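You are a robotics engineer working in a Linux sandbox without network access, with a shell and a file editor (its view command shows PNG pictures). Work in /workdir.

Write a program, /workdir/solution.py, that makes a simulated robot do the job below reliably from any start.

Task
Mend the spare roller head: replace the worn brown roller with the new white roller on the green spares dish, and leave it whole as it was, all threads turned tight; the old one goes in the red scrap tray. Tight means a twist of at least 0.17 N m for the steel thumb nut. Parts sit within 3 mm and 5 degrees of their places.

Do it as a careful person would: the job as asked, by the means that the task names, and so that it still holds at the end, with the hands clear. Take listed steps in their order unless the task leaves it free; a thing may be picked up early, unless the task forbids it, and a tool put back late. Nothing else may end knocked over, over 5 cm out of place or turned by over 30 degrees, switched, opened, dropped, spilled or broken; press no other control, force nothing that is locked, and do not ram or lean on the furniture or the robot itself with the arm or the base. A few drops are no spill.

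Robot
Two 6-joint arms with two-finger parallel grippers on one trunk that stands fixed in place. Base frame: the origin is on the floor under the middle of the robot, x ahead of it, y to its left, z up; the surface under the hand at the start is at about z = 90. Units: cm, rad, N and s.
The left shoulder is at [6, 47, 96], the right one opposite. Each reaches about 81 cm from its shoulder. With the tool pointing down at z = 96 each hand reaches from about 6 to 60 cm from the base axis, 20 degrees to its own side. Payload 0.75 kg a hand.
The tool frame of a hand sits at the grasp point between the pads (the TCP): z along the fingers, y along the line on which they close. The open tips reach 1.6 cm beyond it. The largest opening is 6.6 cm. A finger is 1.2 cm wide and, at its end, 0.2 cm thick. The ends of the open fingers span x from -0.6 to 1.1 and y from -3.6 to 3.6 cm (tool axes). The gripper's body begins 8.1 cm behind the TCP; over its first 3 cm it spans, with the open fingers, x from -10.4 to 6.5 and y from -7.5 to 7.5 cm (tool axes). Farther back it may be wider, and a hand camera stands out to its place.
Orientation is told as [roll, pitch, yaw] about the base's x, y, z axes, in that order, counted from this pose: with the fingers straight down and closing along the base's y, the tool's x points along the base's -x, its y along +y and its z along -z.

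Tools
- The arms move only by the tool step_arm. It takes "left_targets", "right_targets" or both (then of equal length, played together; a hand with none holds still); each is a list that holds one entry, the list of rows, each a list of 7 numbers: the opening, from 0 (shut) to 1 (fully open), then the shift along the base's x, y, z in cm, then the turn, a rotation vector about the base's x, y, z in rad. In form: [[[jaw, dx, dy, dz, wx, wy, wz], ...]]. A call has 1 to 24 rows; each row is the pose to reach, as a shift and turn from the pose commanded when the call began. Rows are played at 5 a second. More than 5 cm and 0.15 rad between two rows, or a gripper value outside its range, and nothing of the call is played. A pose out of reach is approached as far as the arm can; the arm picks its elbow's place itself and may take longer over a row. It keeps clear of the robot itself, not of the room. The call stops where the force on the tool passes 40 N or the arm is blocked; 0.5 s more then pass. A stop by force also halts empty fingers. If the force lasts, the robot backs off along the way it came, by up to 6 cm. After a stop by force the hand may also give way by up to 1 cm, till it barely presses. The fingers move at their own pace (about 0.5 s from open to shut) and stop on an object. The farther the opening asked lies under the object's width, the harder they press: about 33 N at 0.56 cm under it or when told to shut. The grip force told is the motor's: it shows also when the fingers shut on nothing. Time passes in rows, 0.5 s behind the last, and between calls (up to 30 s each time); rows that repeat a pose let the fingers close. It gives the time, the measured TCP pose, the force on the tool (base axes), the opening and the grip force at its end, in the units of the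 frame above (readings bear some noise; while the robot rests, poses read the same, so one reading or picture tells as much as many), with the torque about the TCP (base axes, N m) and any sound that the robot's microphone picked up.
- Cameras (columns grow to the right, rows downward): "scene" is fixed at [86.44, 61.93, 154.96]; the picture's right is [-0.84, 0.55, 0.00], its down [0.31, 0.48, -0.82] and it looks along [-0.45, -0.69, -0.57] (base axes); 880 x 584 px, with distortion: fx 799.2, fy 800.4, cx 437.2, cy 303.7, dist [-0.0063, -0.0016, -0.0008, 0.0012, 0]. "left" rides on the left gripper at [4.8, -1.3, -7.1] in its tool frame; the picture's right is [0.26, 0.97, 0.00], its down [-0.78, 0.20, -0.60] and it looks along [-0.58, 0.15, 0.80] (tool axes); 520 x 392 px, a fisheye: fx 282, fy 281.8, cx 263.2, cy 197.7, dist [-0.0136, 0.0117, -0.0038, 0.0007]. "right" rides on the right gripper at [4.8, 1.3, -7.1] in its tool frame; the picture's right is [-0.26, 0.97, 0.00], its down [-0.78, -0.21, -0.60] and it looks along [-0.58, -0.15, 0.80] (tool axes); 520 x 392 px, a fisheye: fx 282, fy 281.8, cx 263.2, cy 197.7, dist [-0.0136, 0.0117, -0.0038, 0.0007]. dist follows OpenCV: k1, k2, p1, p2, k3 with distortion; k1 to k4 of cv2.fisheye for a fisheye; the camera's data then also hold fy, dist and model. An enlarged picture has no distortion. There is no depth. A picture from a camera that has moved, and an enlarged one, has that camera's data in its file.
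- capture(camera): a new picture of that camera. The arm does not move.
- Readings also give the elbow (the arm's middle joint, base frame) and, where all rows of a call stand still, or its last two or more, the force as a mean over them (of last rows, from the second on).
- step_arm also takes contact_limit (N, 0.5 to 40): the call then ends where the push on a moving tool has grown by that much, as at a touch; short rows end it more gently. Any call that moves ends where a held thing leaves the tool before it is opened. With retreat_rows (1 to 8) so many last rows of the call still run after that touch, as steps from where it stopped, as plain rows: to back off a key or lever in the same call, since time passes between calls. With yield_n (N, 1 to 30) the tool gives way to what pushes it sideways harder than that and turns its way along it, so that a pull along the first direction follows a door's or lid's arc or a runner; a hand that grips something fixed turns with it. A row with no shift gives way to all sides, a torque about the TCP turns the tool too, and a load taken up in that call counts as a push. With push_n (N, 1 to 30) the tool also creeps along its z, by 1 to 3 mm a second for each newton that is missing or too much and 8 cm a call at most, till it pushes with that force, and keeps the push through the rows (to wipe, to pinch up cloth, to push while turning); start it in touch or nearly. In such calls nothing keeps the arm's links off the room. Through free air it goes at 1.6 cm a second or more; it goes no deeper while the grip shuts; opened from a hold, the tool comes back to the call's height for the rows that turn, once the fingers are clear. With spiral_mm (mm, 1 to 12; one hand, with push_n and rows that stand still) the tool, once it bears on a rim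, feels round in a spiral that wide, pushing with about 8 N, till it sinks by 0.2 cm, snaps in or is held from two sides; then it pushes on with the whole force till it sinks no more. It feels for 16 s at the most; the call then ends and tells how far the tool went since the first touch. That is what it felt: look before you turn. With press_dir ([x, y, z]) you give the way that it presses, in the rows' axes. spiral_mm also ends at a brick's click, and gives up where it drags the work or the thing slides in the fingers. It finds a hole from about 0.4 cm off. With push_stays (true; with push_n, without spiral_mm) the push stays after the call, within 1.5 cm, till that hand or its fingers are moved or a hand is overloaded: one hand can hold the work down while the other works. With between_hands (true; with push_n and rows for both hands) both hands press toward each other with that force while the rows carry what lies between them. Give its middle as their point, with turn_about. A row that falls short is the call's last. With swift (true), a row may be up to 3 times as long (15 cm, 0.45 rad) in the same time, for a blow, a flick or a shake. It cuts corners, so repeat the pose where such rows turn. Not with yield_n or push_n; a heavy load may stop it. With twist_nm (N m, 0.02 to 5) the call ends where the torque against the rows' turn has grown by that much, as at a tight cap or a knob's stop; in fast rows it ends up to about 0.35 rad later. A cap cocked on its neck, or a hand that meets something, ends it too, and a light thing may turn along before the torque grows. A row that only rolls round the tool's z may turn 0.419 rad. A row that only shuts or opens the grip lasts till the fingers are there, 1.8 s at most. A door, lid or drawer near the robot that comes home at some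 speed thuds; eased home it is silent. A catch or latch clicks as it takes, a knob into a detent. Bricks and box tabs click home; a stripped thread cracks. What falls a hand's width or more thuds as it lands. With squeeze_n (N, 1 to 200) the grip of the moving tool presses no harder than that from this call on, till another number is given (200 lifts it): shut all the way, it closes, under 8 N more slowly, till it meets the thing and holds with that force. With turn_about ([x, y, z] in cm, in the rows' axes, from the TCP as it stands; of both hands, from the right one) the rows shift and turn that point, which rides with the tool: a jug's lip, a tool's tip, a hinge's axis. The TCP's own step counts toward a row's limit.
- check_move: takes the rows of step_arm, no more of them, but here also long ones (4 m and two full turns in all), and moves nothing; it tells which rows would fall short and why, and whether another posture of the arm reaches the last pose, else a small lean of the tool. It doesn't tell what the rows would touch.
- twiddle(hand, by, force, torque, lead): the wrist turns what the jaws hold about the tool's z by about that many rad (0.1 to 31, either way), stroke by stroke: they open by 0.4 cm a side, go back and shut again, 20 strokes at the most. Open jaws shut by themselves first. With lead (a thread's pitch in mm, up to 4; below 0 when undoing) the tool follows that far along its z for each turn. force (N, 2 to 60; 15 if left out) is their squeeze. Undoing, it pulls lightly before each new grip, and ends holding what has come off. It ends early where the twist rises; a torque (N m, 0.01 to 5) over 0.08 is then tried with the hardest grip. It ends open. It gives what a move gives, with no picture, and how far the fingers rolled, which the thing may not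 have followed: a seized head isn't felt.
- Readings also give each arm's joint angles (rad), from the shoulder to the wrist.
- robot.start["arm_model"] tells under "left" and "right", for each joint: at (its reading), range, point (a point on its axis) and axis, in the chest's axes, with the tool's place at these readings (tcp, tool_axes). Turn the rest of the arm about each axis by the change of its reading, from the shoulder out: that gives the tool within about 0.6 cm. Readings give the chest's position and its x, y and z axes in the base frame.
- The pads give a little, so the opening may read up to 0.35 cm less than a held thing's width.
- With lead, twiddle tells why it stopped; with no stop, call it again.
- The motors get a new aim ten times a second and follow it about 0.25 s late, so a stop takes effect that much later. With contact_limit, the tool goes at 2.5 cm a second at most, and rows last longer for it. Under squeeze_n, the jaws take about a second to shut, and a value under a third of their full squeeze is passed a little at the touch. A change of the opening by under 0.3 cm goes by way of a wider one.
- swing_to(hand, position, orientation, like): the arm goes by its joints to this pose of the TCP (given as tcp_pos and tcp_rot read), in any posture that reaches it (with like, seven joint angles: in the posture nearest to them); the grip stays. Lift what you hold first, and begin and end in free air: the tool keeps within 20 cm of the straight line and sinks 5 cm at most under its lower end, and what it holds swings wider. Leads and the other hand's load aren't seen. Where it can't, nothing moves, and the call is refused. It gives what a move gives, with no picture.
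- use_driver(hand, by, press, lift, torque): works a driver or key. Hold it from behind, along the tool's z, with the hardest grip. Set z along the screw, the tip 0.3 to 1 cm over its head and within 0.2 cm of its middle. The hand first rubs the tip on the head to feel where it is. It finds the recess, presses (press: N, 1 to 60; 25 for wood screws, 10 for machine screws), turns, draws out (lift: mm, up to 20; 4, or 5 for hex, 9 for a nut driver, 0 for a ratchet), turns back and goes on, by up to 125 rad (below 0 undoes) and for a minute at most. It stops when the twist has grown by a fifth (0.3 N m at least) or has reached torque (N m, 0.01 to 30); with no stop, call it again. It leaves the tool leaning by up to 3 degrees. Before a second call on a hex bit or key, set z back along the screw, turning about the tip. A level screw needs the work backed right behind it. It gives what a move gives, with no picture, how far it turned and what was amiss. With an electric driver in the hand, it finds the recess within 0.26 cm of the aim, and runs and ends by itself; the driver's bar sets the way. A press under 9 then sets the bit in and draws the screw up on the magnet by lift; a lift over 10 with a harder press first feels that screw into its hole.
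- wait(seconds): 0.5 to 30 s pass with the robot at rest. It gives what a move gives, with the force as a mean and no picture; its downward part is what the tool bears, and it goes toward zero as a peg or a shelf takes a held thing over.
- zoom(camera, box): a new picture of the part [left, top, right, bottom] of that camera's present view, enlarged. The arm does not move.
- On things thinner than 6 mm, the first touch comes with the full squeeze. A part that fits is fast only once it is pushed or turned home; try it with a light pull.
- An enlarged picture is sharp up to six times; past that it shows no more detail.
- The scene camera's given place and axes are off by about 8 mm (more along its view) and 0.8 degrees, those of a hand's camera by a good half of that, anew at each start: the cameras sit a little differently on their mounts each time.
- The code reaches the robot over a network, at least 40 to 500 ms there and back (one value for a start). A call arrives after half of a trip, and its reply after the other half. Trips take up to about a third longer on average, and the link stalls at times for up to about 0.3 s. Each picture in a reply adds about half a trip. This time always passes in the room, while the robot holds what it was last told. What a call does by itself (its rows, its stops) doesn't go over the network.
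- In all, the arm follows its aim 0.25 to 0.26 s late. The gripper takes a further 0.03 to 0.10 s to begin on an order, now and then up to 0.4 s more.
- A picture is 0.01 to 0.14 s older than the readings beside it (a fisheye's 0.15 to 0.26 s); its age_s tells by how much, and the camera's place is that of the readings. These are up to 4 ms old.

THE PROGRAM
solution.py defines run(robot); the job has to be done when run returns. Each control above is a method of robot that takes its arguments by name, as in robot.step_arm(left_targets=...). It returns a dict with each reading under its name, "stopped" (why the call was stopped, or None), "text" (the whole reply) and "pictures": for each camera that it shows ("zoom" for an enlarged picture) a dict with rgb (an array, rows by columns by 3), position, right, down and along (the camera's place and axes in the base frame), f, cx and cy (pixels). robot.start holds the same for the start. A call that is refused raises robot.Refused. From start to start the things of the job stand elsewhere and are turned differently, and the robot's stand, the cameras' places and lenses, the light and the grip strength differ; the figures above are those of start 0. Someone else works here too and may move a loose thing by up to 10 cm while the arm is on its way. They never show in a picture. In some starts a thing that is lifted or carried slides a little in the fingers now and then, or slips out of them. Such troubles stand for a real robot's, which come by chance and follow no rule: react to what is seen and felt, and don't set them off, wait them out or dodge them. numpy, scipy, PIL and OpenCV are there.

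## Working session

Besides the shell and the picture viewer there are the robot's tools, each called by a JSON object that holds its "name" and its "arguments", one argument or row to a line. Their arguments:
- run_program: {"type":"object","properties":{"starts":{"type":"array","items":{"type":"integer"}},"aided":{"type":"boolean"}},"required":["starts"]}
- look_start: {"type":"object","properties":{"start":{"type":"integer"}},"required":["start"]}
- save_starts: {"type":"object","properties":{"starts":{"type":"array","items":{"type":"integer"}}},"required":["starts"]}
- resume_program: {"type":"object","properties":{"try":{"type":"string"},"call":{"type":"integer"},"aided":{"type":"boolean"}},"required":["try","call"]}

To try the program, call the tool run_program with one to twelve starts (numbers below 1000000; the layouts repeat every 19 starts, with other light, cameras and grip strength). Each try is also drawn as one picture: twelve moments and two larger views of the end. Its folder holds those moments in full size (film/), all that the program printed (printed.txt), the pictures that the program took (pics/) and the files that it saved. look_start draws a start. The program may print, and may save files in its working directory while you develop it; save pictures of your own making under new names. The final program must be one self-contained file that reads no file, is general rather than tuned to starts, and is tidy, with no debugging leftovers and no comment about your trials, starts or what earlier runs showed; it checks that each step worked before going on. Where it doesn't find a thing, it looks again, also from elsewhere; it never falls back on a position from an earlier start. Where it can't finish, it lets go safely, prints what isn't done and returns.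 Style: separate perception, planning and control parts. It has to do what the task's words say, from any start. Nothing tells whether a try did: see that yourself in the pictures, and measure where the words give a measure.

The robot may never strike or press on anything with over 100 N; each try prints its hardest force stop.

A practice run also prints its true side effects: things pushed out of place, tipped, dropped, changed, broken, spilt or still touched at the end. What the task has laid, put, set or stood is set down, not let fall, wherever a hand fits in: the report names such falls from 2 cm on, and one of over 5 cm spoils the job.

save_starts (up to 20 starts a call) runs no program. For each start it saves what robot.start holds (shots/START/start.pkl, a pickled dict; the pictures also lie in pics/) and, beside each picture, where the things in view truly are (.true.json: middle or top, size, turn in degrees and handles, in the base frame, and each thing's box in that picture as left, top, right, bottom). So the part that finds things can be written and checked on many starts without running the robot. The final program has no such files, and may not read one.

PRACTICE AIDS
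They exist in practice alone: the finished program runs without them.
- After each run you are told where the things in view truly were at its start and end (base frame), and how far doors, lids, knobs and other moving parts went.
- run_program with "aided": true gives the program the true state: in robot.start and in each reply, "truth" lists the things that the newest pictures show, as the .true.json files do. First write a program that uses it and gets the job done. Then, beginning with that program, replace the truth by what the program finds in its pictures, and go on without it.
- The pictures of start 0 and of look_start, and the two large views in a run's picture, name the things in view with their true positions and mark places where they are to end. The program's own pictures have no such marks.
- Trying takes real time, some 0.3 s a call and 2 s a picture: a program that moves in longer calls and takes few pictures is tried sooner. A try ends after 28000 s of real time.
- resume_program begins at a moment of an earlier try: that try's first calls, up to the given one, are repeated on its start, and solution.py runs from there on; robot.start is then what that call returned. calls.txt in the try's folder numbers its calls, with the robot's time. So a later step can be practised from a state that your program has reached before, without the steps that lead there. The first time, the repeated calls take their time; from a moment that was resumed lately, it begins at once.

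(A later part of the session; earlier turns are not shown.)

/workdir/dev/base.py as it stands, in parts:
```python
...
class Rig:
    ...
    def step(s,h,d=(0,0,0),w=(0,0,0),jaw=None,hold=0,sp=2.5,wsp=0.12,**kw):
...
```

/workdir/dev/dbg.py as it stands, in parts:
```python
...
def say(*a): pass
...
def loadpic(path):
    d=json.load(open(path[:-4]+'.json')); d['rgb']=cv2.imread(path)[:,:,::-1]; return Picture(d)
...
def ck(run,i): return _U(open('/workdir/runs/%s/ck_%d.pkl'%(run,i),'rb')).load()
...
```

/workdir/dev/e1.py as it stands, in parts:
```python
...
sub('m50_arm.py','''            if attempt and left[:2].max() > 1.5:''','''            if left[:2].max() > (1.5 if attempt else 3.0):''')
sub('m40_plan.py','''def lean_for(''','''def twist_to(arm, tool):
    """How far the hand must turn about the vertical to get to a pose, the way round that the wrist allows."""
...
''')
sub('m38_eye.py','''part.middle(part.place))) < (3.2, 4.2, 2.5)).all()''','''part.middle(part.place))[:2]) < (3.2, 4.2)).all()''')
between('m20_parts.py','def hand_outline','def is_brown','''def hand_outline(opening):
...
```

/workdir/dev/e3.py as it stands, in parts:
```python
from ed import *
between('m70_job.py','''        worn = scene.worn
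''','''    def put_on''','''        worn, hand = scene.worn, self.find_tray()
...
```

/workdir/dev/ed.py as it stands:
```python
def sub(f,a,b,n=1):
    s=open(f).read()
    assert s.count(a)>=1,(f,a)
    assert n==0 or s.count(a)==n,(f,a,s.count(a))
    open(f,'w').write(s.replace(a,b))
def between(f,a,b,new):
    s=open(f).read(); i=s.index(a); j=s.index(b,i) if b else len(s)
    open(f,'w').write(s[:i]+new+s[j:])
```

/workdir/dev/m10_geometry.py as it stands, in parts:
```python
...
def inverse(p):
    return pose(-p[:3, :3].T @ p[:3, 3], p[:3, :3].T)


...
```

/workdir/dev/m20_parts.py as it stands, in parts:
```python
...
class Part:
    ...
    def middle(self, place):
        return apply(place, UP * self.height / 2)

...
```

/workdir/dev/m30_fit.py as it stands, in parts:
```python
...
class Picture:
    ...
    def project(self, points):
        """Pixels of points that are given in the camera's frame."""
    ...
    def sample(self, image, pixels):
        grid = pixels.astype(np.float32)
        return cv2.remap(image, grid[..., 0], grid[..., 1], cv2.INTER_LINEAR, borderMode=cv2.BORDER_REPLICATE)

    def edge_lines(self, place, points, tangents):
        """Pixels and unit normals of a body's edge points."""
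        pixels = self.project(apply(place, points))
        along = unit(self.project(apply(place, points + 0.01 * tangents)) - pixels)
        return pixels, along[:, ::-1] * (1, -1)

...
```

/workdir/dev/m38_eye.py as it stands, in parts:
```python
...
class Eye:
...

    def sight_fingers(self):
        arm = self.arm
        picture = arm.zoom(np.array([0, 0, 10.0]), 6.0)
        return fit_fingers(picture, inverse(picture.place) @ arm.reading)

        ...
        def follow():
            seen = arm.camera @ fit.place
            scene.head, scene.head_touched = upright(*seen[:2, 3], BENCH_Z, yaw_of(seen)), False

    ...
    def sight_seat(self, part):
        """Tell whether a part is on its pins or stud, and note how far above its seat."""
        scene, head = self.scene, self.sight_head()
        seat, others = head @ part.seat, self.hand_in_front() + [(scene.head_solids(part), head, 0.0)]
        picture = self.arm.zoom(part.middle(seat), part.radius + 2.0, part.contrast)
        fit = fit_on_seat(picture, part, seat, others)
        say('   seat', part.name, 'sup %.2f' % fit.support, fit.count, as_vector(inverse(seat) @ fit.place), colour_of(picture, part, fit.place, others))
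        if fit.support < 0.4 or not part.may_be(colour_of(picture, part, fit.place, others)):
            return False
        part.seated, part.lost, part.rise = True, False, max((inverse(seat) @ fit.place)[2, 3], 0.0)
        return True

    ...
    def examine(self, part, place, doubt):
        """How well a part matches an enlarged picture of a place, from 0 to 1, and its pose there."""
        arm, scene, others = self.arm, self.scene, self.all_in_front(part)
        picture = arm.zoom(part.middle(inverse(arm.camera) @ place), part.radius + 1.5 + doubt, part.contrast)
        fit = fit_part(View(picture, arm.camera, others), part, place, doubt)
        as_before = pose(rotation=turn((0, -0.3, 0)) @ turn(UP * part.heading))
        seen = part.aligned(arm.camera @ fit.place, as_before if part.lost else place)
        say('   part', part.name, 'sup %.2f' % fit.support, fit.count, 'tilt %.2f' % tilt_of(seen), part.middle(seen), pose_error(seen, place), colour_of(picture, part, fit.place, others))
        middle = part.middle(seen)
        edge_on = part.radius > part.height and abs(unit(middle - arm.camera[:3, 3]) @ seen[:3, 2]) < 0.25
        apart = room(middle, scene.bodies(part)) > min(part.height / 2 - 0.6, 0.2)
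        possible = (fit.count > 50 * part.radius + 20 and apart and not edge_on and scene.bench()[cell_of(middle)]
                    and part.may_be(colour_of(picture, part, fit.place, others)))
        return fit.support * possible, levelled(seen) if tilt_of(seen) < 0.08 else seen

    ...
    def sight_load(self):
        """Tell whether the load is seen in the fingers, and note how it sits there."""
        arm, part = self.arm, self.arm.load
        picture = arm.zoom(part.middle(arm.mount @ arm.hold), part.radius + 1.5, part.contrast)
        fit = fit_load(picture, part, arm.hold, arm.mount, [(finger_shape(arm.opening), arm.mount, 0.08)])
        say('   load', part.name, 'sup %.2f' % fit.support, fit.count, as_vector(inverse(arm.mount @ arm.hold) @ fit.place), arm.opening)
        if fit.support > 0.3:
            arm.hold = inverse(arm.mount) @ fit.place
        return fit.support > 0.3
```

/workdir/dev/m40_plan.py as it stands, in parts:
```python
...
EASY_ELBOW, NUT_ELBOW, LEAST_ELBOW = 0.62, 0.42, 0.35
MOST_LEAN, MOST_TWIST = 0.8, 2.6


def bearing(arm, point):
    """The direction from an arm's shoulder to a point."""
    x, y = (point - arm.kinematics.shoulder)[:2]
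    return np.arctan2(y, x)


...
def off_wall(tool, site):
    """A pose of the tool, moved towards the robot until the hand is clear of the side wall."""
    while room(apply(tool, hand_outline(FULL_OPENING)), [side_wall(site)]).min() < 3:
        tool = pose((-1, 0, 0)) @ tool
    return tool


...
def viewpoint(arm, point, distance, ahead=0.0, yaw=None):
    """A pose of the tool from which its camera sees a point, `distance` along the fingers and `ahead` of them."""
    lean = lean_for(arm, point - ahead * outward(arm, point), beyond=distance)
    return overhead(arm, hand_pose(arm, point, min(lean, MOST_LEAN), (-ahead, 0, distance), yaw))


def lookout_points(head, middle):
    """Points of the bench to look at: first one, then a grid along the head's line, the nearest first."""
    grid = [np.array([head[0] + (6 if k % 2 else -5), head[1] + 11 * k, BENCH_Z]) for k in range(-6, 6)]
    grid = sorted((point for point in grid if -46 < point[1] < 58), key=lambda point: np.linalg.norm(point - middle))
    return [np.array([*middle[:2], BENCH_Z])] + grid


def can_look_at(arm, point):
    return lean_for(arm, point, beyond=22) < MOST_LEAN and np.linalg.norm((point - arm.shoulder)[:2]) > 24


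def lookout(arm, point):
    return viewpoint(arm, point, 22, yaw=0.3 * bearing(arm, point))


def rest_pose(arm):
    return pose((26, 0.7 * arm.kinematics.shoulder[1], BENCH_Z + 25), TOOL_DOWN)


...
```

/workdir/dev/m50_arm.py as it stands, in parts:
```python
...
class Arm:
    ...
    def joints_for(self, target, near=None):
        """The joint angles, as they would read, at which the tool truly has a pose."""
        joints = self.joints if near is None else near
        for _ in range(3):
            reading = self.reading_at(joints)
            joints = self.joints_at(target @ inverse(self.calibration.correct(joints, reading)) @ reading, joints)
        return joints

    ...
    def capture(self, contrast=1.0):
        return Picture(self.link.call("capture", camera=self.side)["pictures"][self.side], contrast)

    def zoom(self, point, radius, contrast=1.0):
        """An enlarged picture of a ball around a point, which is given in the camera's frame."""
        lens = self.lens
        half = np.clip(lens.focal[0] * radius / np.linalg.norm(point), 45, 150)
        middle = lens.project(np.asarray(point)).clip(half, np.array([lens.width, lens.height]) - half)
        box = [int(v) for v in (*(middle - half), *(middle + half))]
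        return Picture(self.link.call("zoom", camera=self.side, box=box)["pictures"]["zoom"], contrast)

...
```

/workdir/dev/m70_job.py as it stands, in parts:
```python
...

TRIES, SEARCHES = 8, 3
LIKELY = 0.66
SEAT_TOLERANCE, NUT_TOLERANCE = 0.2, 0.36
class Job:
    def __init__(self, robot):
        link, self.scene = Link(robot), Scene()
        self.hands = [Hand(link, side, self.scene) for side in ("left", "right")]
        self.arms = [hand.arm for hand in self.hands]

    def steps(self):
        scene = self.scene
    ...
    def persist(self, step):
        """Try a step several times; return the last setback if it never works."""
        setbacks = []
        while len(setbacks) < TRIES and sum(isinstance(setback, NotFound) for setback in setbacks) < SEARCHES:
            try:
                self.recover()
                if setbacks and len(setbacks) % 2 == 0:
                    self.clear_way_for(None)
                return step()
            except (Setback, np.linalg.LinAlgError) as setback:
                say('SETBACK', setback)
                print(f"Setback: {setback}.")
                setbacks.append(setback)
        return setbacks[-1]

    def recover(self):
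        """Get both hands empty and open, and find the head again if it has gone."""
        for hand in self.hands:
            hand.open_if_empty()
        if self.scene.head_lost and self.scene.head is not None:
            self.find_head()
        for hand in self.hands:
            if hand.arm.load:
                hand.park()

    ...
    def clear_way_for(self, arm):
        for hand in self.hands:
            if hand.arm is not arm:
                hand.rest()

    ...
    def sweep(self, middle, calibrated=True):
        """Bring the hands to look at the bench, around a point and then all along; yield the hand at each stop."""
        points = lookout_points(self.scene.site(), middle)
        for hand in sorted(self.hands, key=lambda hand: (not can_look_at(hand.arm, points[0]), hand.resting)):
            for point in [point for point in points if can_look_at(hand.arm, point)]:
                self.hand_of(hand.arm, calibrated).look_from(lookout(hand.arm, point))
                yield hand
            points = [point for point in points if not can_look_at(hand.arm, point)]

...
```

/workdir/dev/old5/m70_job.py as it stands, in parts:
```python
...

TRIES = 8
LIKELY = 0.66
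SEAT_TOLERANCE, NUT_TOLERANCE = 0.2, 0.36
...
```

View /workdir/v/a.png

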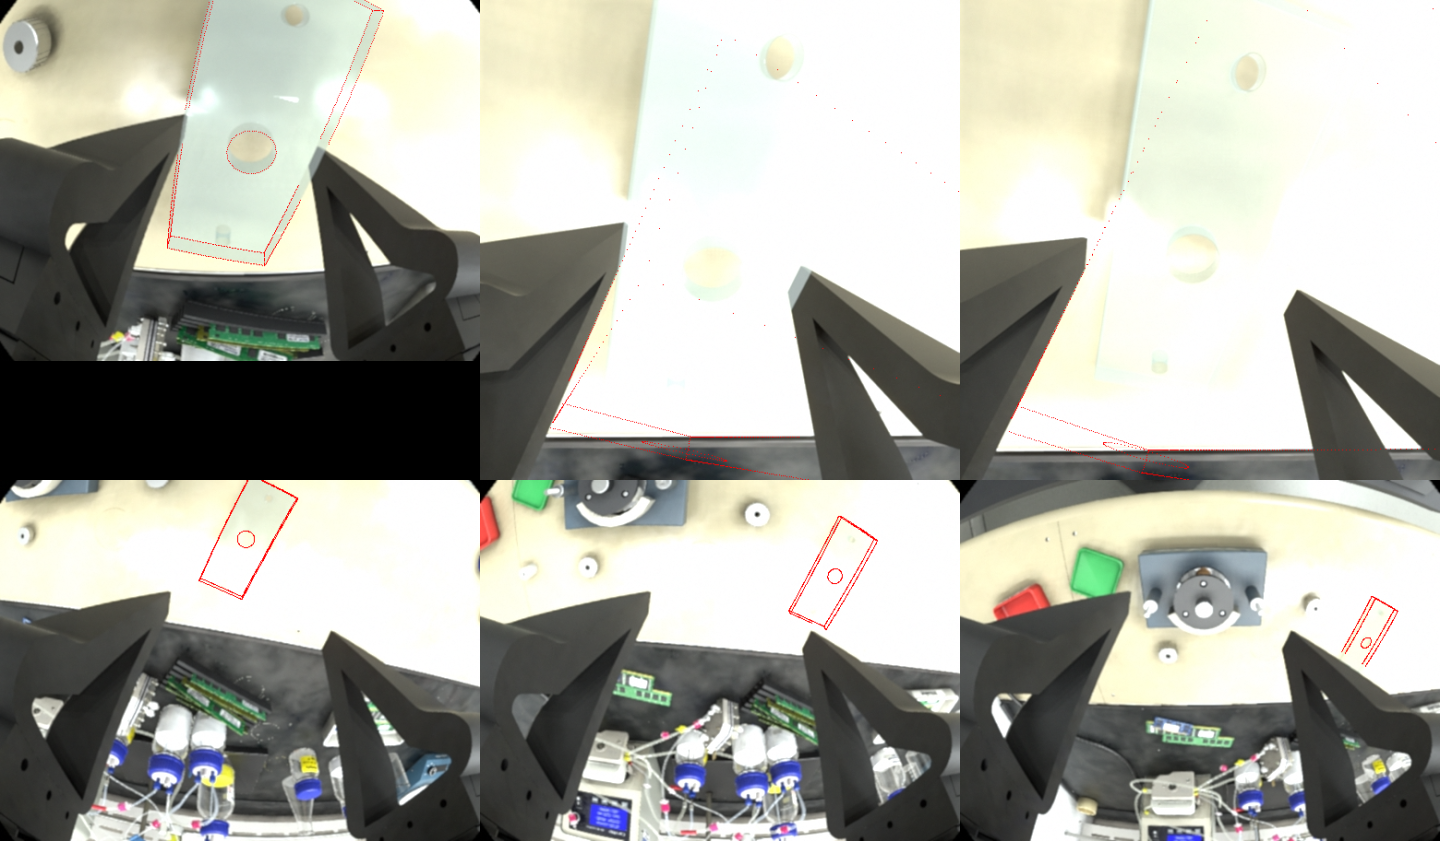

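{"name": "save_starts", "arguments": {
  "starts": [200,201,202,203,204,205,206,207,208,209,210,211,212,213,214,215,216,217,218,219]
}}

```text
shots/200: start.pkl, pics/000_scene.true.json, pics/000_right.true.json, pics/000_left.true.json
shots/201: start.pkl, pics/000_scene.true.json, pics/000_right.true.json, pics/000_left.true.json
shots/202: start.pkl, pics/000_scene.true.json, pics/000_right.true.json, pics/000_left.true.json
shots/203: start.pkl, pics/000_scene.true.json, pics/000_right.true.json, pics/000_left.true.json
shots/204: start.pkl, pics/000_scene.true.json, pics/000_right.true.json, pics/000_left.true.json
shots/205: start.pkl, pics/000_scene.true.json, pics/000_right.true.json, pics/000_left.true.json
shots/206: start.pkl, pics/000_scene.true.json, pics/000_right.true.json, pics/000_left.true.json
shots/207: start.pkl, pics/000_scene.true.json, pics/000_right.true.json, pics/000_left.true.json
shots/208: start.pkl, pics/000_scene.true.json, pics/000_right.true.json, pics/000_left.true.json
shots/209: start.pkl, pics/000_scene.true.json, pics/000_right.true.json, pics/000_left.true.json
shots/210: start.pkl, pics/000_scene.true.json, pics/000_right.true.json, pics/000_left.true.json
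shots/211: start.pkl, pics/000_scene.true.json, pics/000_right.true.json, pics/000_left.true.json
shots/212: start.pkl, pics/000_scene.true.json, pics/000_right.true.json, pics/000_left.true.json
shots/213: start.pkl, pics/000_scene.true.json, pics/000_right.true.json, pics/000_left.true.json
shots/214: start.pkl, pics/000_scene.true.json, pics/000_right.true.json, pics/000_left.true.json
shots/215: start.pkl, pics/000_scene.true.json, pics/000_right.true.json, pics/000_left.true.json
shots/216: start.pkl, pics/000_scene.true.json, pics/000_right.true.json, pics/000_left.true.json
shots/217: start.pkl, pics/000_scene.true.json, pics/000_right.true.json, pics/000_left.true.json
shots/218: start.pkl, pics/000_scene.true.json, pics/000_right.true.json, pics/000_left.true.json
shots/219: start.pkl, pics/000_scene.true.json, pics/000_right.true.json, pics/000_left.true.json
```

```bash
cd /workdir/dev; mkdir -p old6; cp m[0-9]*.py old6/; cat > /tmp/e.py <<'E'
from ed import *
f='m30_fit.py'
sub(f,'''    def edge_lines(self''','''    def glare(self, rays):
        """How much is overexposed where some sight lines point."""
        return (self.sample(self.rgb, self.project(rays)) > 250).mean()

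    def edge_lines(self''')
f='m38_eye.py'
sub(f,'''    def sight_fingers(self):''','''    def close_up(self, part, place, margin):
        """An enlarged picture of a part, posed in the camera's frame; or the plain one, if that is better exposed."""
        picture = self.arm.zoom(part.middle(place), part.radius + margin, part.contrast)
        rays = picture.rays(np.moveaxis(np.mgrid[:picture.width:8, :picture.height:8], 0, -1))
        if picture.glare(rays) < 0.25:
            return picture
        plain = self.arm.capture(part.contrast)
        say('   glare %.2f %.2f' % (picture.glare(rays), plain.glare(rays)))
        return plain if plain.glare(rays) < 0.7 * picture.glare(rays) else picture

    def sight_fingers(self):''')
sub(f,'self.arm.zoom(part.middle(seat), part.radius + 2.0, part.contrast)','self.close_up(part, seat, 2.0)')
sub(f,'arm.zoom(part.middle(inverse(arm.camera) @ place), part.radius + 1.5 + doubt, part.contrast)','self.close_up(part, inverse(arm.camera) @ place, 1.5 + doubt)')
sub(f,'arm.zoom(part.middle(arm.mount @ arm.hold), part.radius + 1.5, part.contrast)','self.close_up(part, arm.mount @ arm.hold, 1.5)')
sub(f,'matches an enlarged picture of a place','matches a close-up of a place')
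f='m40_plan.py'
between(f,'def lookout(arm','def rest_pose','''def lookout(arm, point, search):
    """A pose from which to search around a point; later searches look along the bench, where the light differs."""
    distance, yaw = LOOKOUTS[search]
    return viewpoint(arm, point, distance, yaw=0.3 * bearing(arm, point) + yaw)


''')
sub(f,'MOST_LEAN, MOST_TWIST = 0.8, 2.6\n','MOST_LEAN, MOST_TWIST = 0.8, 2.6\nLOOKOUTS = (22, 0.0), (14, -1.3), (14, 1.3)  # distance and yaw, for one search after the other\n')
f='m70_job.py'
sub(f,'TRIES, SEARCHES = 8, 3\n','TRIES = 8\n')
sub(f,'''        self.arms = [hand.arm for hand in self.hands]
''','''        self.arms = [hand.arm for hand in self.hands]
        self.vain_searches = 0
''')
between(f,'        setbacks = []','    def recover','''        self.vain_searches = 0
        for attempt in range(TRIES):
            try:
                self.recover()
                if attempt and attempt % 2 == 0:
                    self.clear_way_for(None)
                return step()
            except (Setback, np.linalg.LinAlgError) as setback:
                say('SETBACK', setback)
                print(f"Setback: {setback}.")
                trouble = setback
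            self.vain_searches += isinstance(trouble, NotFound)
            if self.vain_searches == len(LOOKOUTS):
                break
        return trouble

''')
sub(f,'lookout(hand.arm, point))','lookout(hand.arm, point, self.vain_searches))')
E
PYTHONPATH=. python /tmp/e.py; python final.py; cat > /tmp/a.py <<'E'
exec(open('dbg.py').read())
for s in [58,59,35]+list(range(200,220)):
    d=glob.glob('/workdir/shots/%d/pics'%s)+glob.glob('/workdir/runs/03[378]_start%d/pics'%s)
    o=[]
    for c in('left','right','scene'):
        im=cv2.imread(d[0]+'/000_%s.png'%c); o.append('%s %3d sat %.2f'%(c,im.mean(),(im>250).mean()))
    print(s,s%19,*o)
A=loadpic('/workdir/runs/038_start58/pics/197_left.png');B=loadpic('/workdir/runs/038_start58/pics/198_zoom.png')
rays=B.rays(np.moveaxis(np.mgrid[:B.width:8,:B.height:8],0,-1)); print(A.glare(rays),B.glare(rays),np.abs(A.place-B.place).max())
# reachability of the new lookouts
job=ck('036_start41',5); bad=0;n=0
for head in((33,5),(48,20),(38,15),(48,15)):
  for arm in job.arms:
    for p in lookout_points(np.array([*head,90.]),np.array([head[0]+5,head[1]+22,90.])):
      if can_look_at(arm,p):
        for k in(1,2):
            t=off_wall(lookout(arm,p,k),np.array([*head,90.])); n+=1
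            try:
                j=arm.joints_for(rest_pose(arm)); j=arm.follow(rest_pose(arm),t,j)
                if j[2]<0.4 or abs(j[5])>2.9 or abs(j[3])>1.3: print(head,arm.side,p,k,j)
            except Setback as e: bad+=1; print(head,arm.side,p,k,e)
print(n,bad)
E
python /tmp/a.py
```

```text
local samples {'eye'}
undefined set()
2432 lines
58 1 left 157 sat 0.28 right 112 sat 0.01 scene 118 sat 0.01
59 2 left 148 sat 0.19 right 102 sat 0.00 scene 115 sat 0.00
35 16 left 155 sat 0.19 right 110 sat 0.00 scene 108 sat 0.00
200 10 left 124 sat 0.04 right  97 sat 0.01 scene 125 sat 0.02
201 11 left 124 sat 0.00 right 112 sat 0.00 scene 127 sat 0.02
202 12 left 122 sat 0.00 right  89 sat 0.00 scene 103 sat 0.01
203 13 left 122 sat 0.01 right 104 sat 0.00 scene 132 sat 0.10
204 14 left 130 sat 0.06 right 112 sat 0.02 scene 113 sat 0.00
205 15 left 104 sat 0.00 right  99 sat 0.00 scene 126 sat 0.02
206 16 left 140 sat 0.10 right 127 sat 0.06 scene 129 sat 0.00
207 17 left 149 sat 0.17 right 106 sat 0.01 scene 129 sat 0.00
208 18 left 125 sat 0.02 right  99 sat 0.01 scene 101 sat 0.06
209 0 left 130 sat 0.05 right 114 sat 0.04 scene 105 sat 0.00
210 1 left 134 sat 0.07 right 123 sat 0.05 scene 105 sat 0.00
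211 2 left 103 sat 0.00 right  96 sat 0.00 scene 136 sat 0.04
212 3 left  96 sat 0.00 right 105 sat 0.00 scene 130 sat 0.01
213 4 left 119 sat 0.00 right 113 sat 0.01 scene 125 sat 0.03
214 5 left 107 sat 0.00 right 108 sat 0.00 scene 138 sat 0.00
215 6 left 130 sat 0.02 right 114 sat 0.00 scene 111 sat 0.01
216 7 left 111 sat 0.00 right 108 sat 0.00 scene 129 sat 0.01
217 8 left  95 sat 0.00 right 100 sat 0.00 scene 114 sat 0.00
218 9 left 104 sat 0.00 right  90 sat 0.00 scene 119 sat 0.00
219 10 left 124 sat 0.03 right 111 sat 0.01 scene 116 sat 0.00
0.14153846153846153 0.5806706114398422 4.997296349214947e-05
120 0
```

```bash
cd /workdir; ls; ls dev; wc -l solution.py
```

```text
__pycache__
dev
mont.py
pics
runs
shots
solution.py
start0
tab.py
v
__pycache__
base.py
build.sh
bundle.py
col.py
dbg.py
e1.py
e2.py
e3.py
e4.py
ed.py
final.py
final_037.py
final_038.py
fing.pkl
fing.py
fing2.py
fr1.py
fr2.py
geo.py
head.txt
head1.py
head2.pkl
head2.py
kin1.py
m10_geometry.py
m20_parts.py
m30_fit.py
m35_find.py
m36_view.py
m38_eye.py
m40_plan.py
m50_arm.py
m60_hand.py
m70_job.py
mont.py
old1
old2
old3
old4
old5
old6
old_arm.txt
old_common.txt
sc1.py
sc2.py
sc3.py
sv.py
sv2.py
sv3.py
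sv4.py
t1.py
t10.py
t11.py
t12.py
t13.py
t14.py
t15.py
t16.py
t17.py
t2.py
t3.py
t4.py
t5.py
t6.py
t7.py
t8.py
t9.py
x1.py
x2.py
x3.py
x4.py
x5.py
x6.py
x7.py
x8.py
x9.py
x_common.py
x_drop.py
x_roll.py
x_short.py
x_t.py
2432 solution.py
```

```bash
cd /workdir/dev; cp ../solution.py /tmp/before.py; python final.py; cmp ../solution.py /tmp/before.py && echo same; cp ../solution.py final_039.py; diff final_038.py ../solution.py
```

```text
local samples {'eye'}
undefined set()
2432 lines
same
505a506,509
>     def glare(self, rays):
>         """How much is overexposed where some sight lines point."""
>         return (self.sample(self.rgb, self.project(rays)) > 250).mean()
> 
1002a1007,1015
>     def close_up(self, part, place, margin):
>         """An enlarged picture of a part, posed in the camera's frame; or the plain one, if that is better exposed."""
>         picture = self.arm.zoom(part.middle(place), part.radius + margin, part.contrast)
>         rays = picture.rays(np.moveaxis(np.mgrid[:picture.width:8, :picture.height:8], 0, -1))
>         if picture.glare(rays) < 0.25:
>             return picture
>         plain = self.arm.capture(part.contrast)
>         return plain if plain.glare(rays) < 0.7 * picture.glare(rays) else picture
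> 
1044c1057
<         picture = self.arm.zoom(part.middle(seat), part.radius + 2.0, part.contrast)
---
>         picture = self.close_up(part, seat, 2.0)
1063c1076
<         """How well a part matches an enlarged picture of a place, from 0 to 1, and its pose there."""
---
>         """How well a part matches a close-up of a place, from 0 to 1, and its pose there."""
1065c1078
<         picture = arm.zoom(part.middle(inverse(arm.camera) @ place), part.radius + 1.5 + doubt, part.contrast)
---
>         picture = self.close_up(part, inverse(arm.camera) @ place, 1.5 + doubt)
1125c1138
<         picture = arm.zoom(part.middle(arm.mount @ arm.hold), part.radius + 1.5, part.contrast)
---
>         picture = self.close_up(part, arm.mount @ arm.hold, 1.5)
1138a1152
> LOOKOUTS = (22, 0.0), (14, -1.3), (14, 1.3)  # distance and yaw, for one search after the other
1263,1264c1277,1280
< def lookout(arm, point):
<     return viewpoint(arm, point, 22, yaw=0.3 * bearing(arm, point))
---
> def lookout(arm, point, search):
>     """A pose from which to search around a point; later searches look along the bench, where the light differs."""
>     distance, yaw = LOOKOUTS[search]
>     return viewpoint(arm, point, distance, yaw=0.3 * bearing(arm, point) + yaw)
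2151c2167
< TRIES, SEARCHES = 8, 3
---
> TRIES = 8
2160a2177
>         self.vain_searches = 0
2185,2186c2202,2203
<         setbacks = []
<         while len(setbacks) < TRIES and sum(isinstance(setback, NotFound) for setback in setbacks) < SEARCHES:
---
>         self.vain_searches = 0
>         for attempt in range(TRIES):
2189c2206
<                 if setbacks and len(setbacks) % 2 == 0:
---
>                 if attempt and attempt % 2 == 0:
2194,2195c2211,2215
<                 setbacks.append(setback)
<         return setbacks[-1]
---
>                 trouble = setback
>             self.vain_searches += isinstance(trouble, NotFound)
>             if self.vain_searches == len(LOOKOUTS):
>                 break
>         return trouble
2251c2271
<                 self.hand_of(hand.arm, calibrated).look_from(lookout(hand.arm, point))
---
>                 self.hand_of(hand.arm, calibrated).look_from(lookout(hand.arm, point, self.vain_searches))
```

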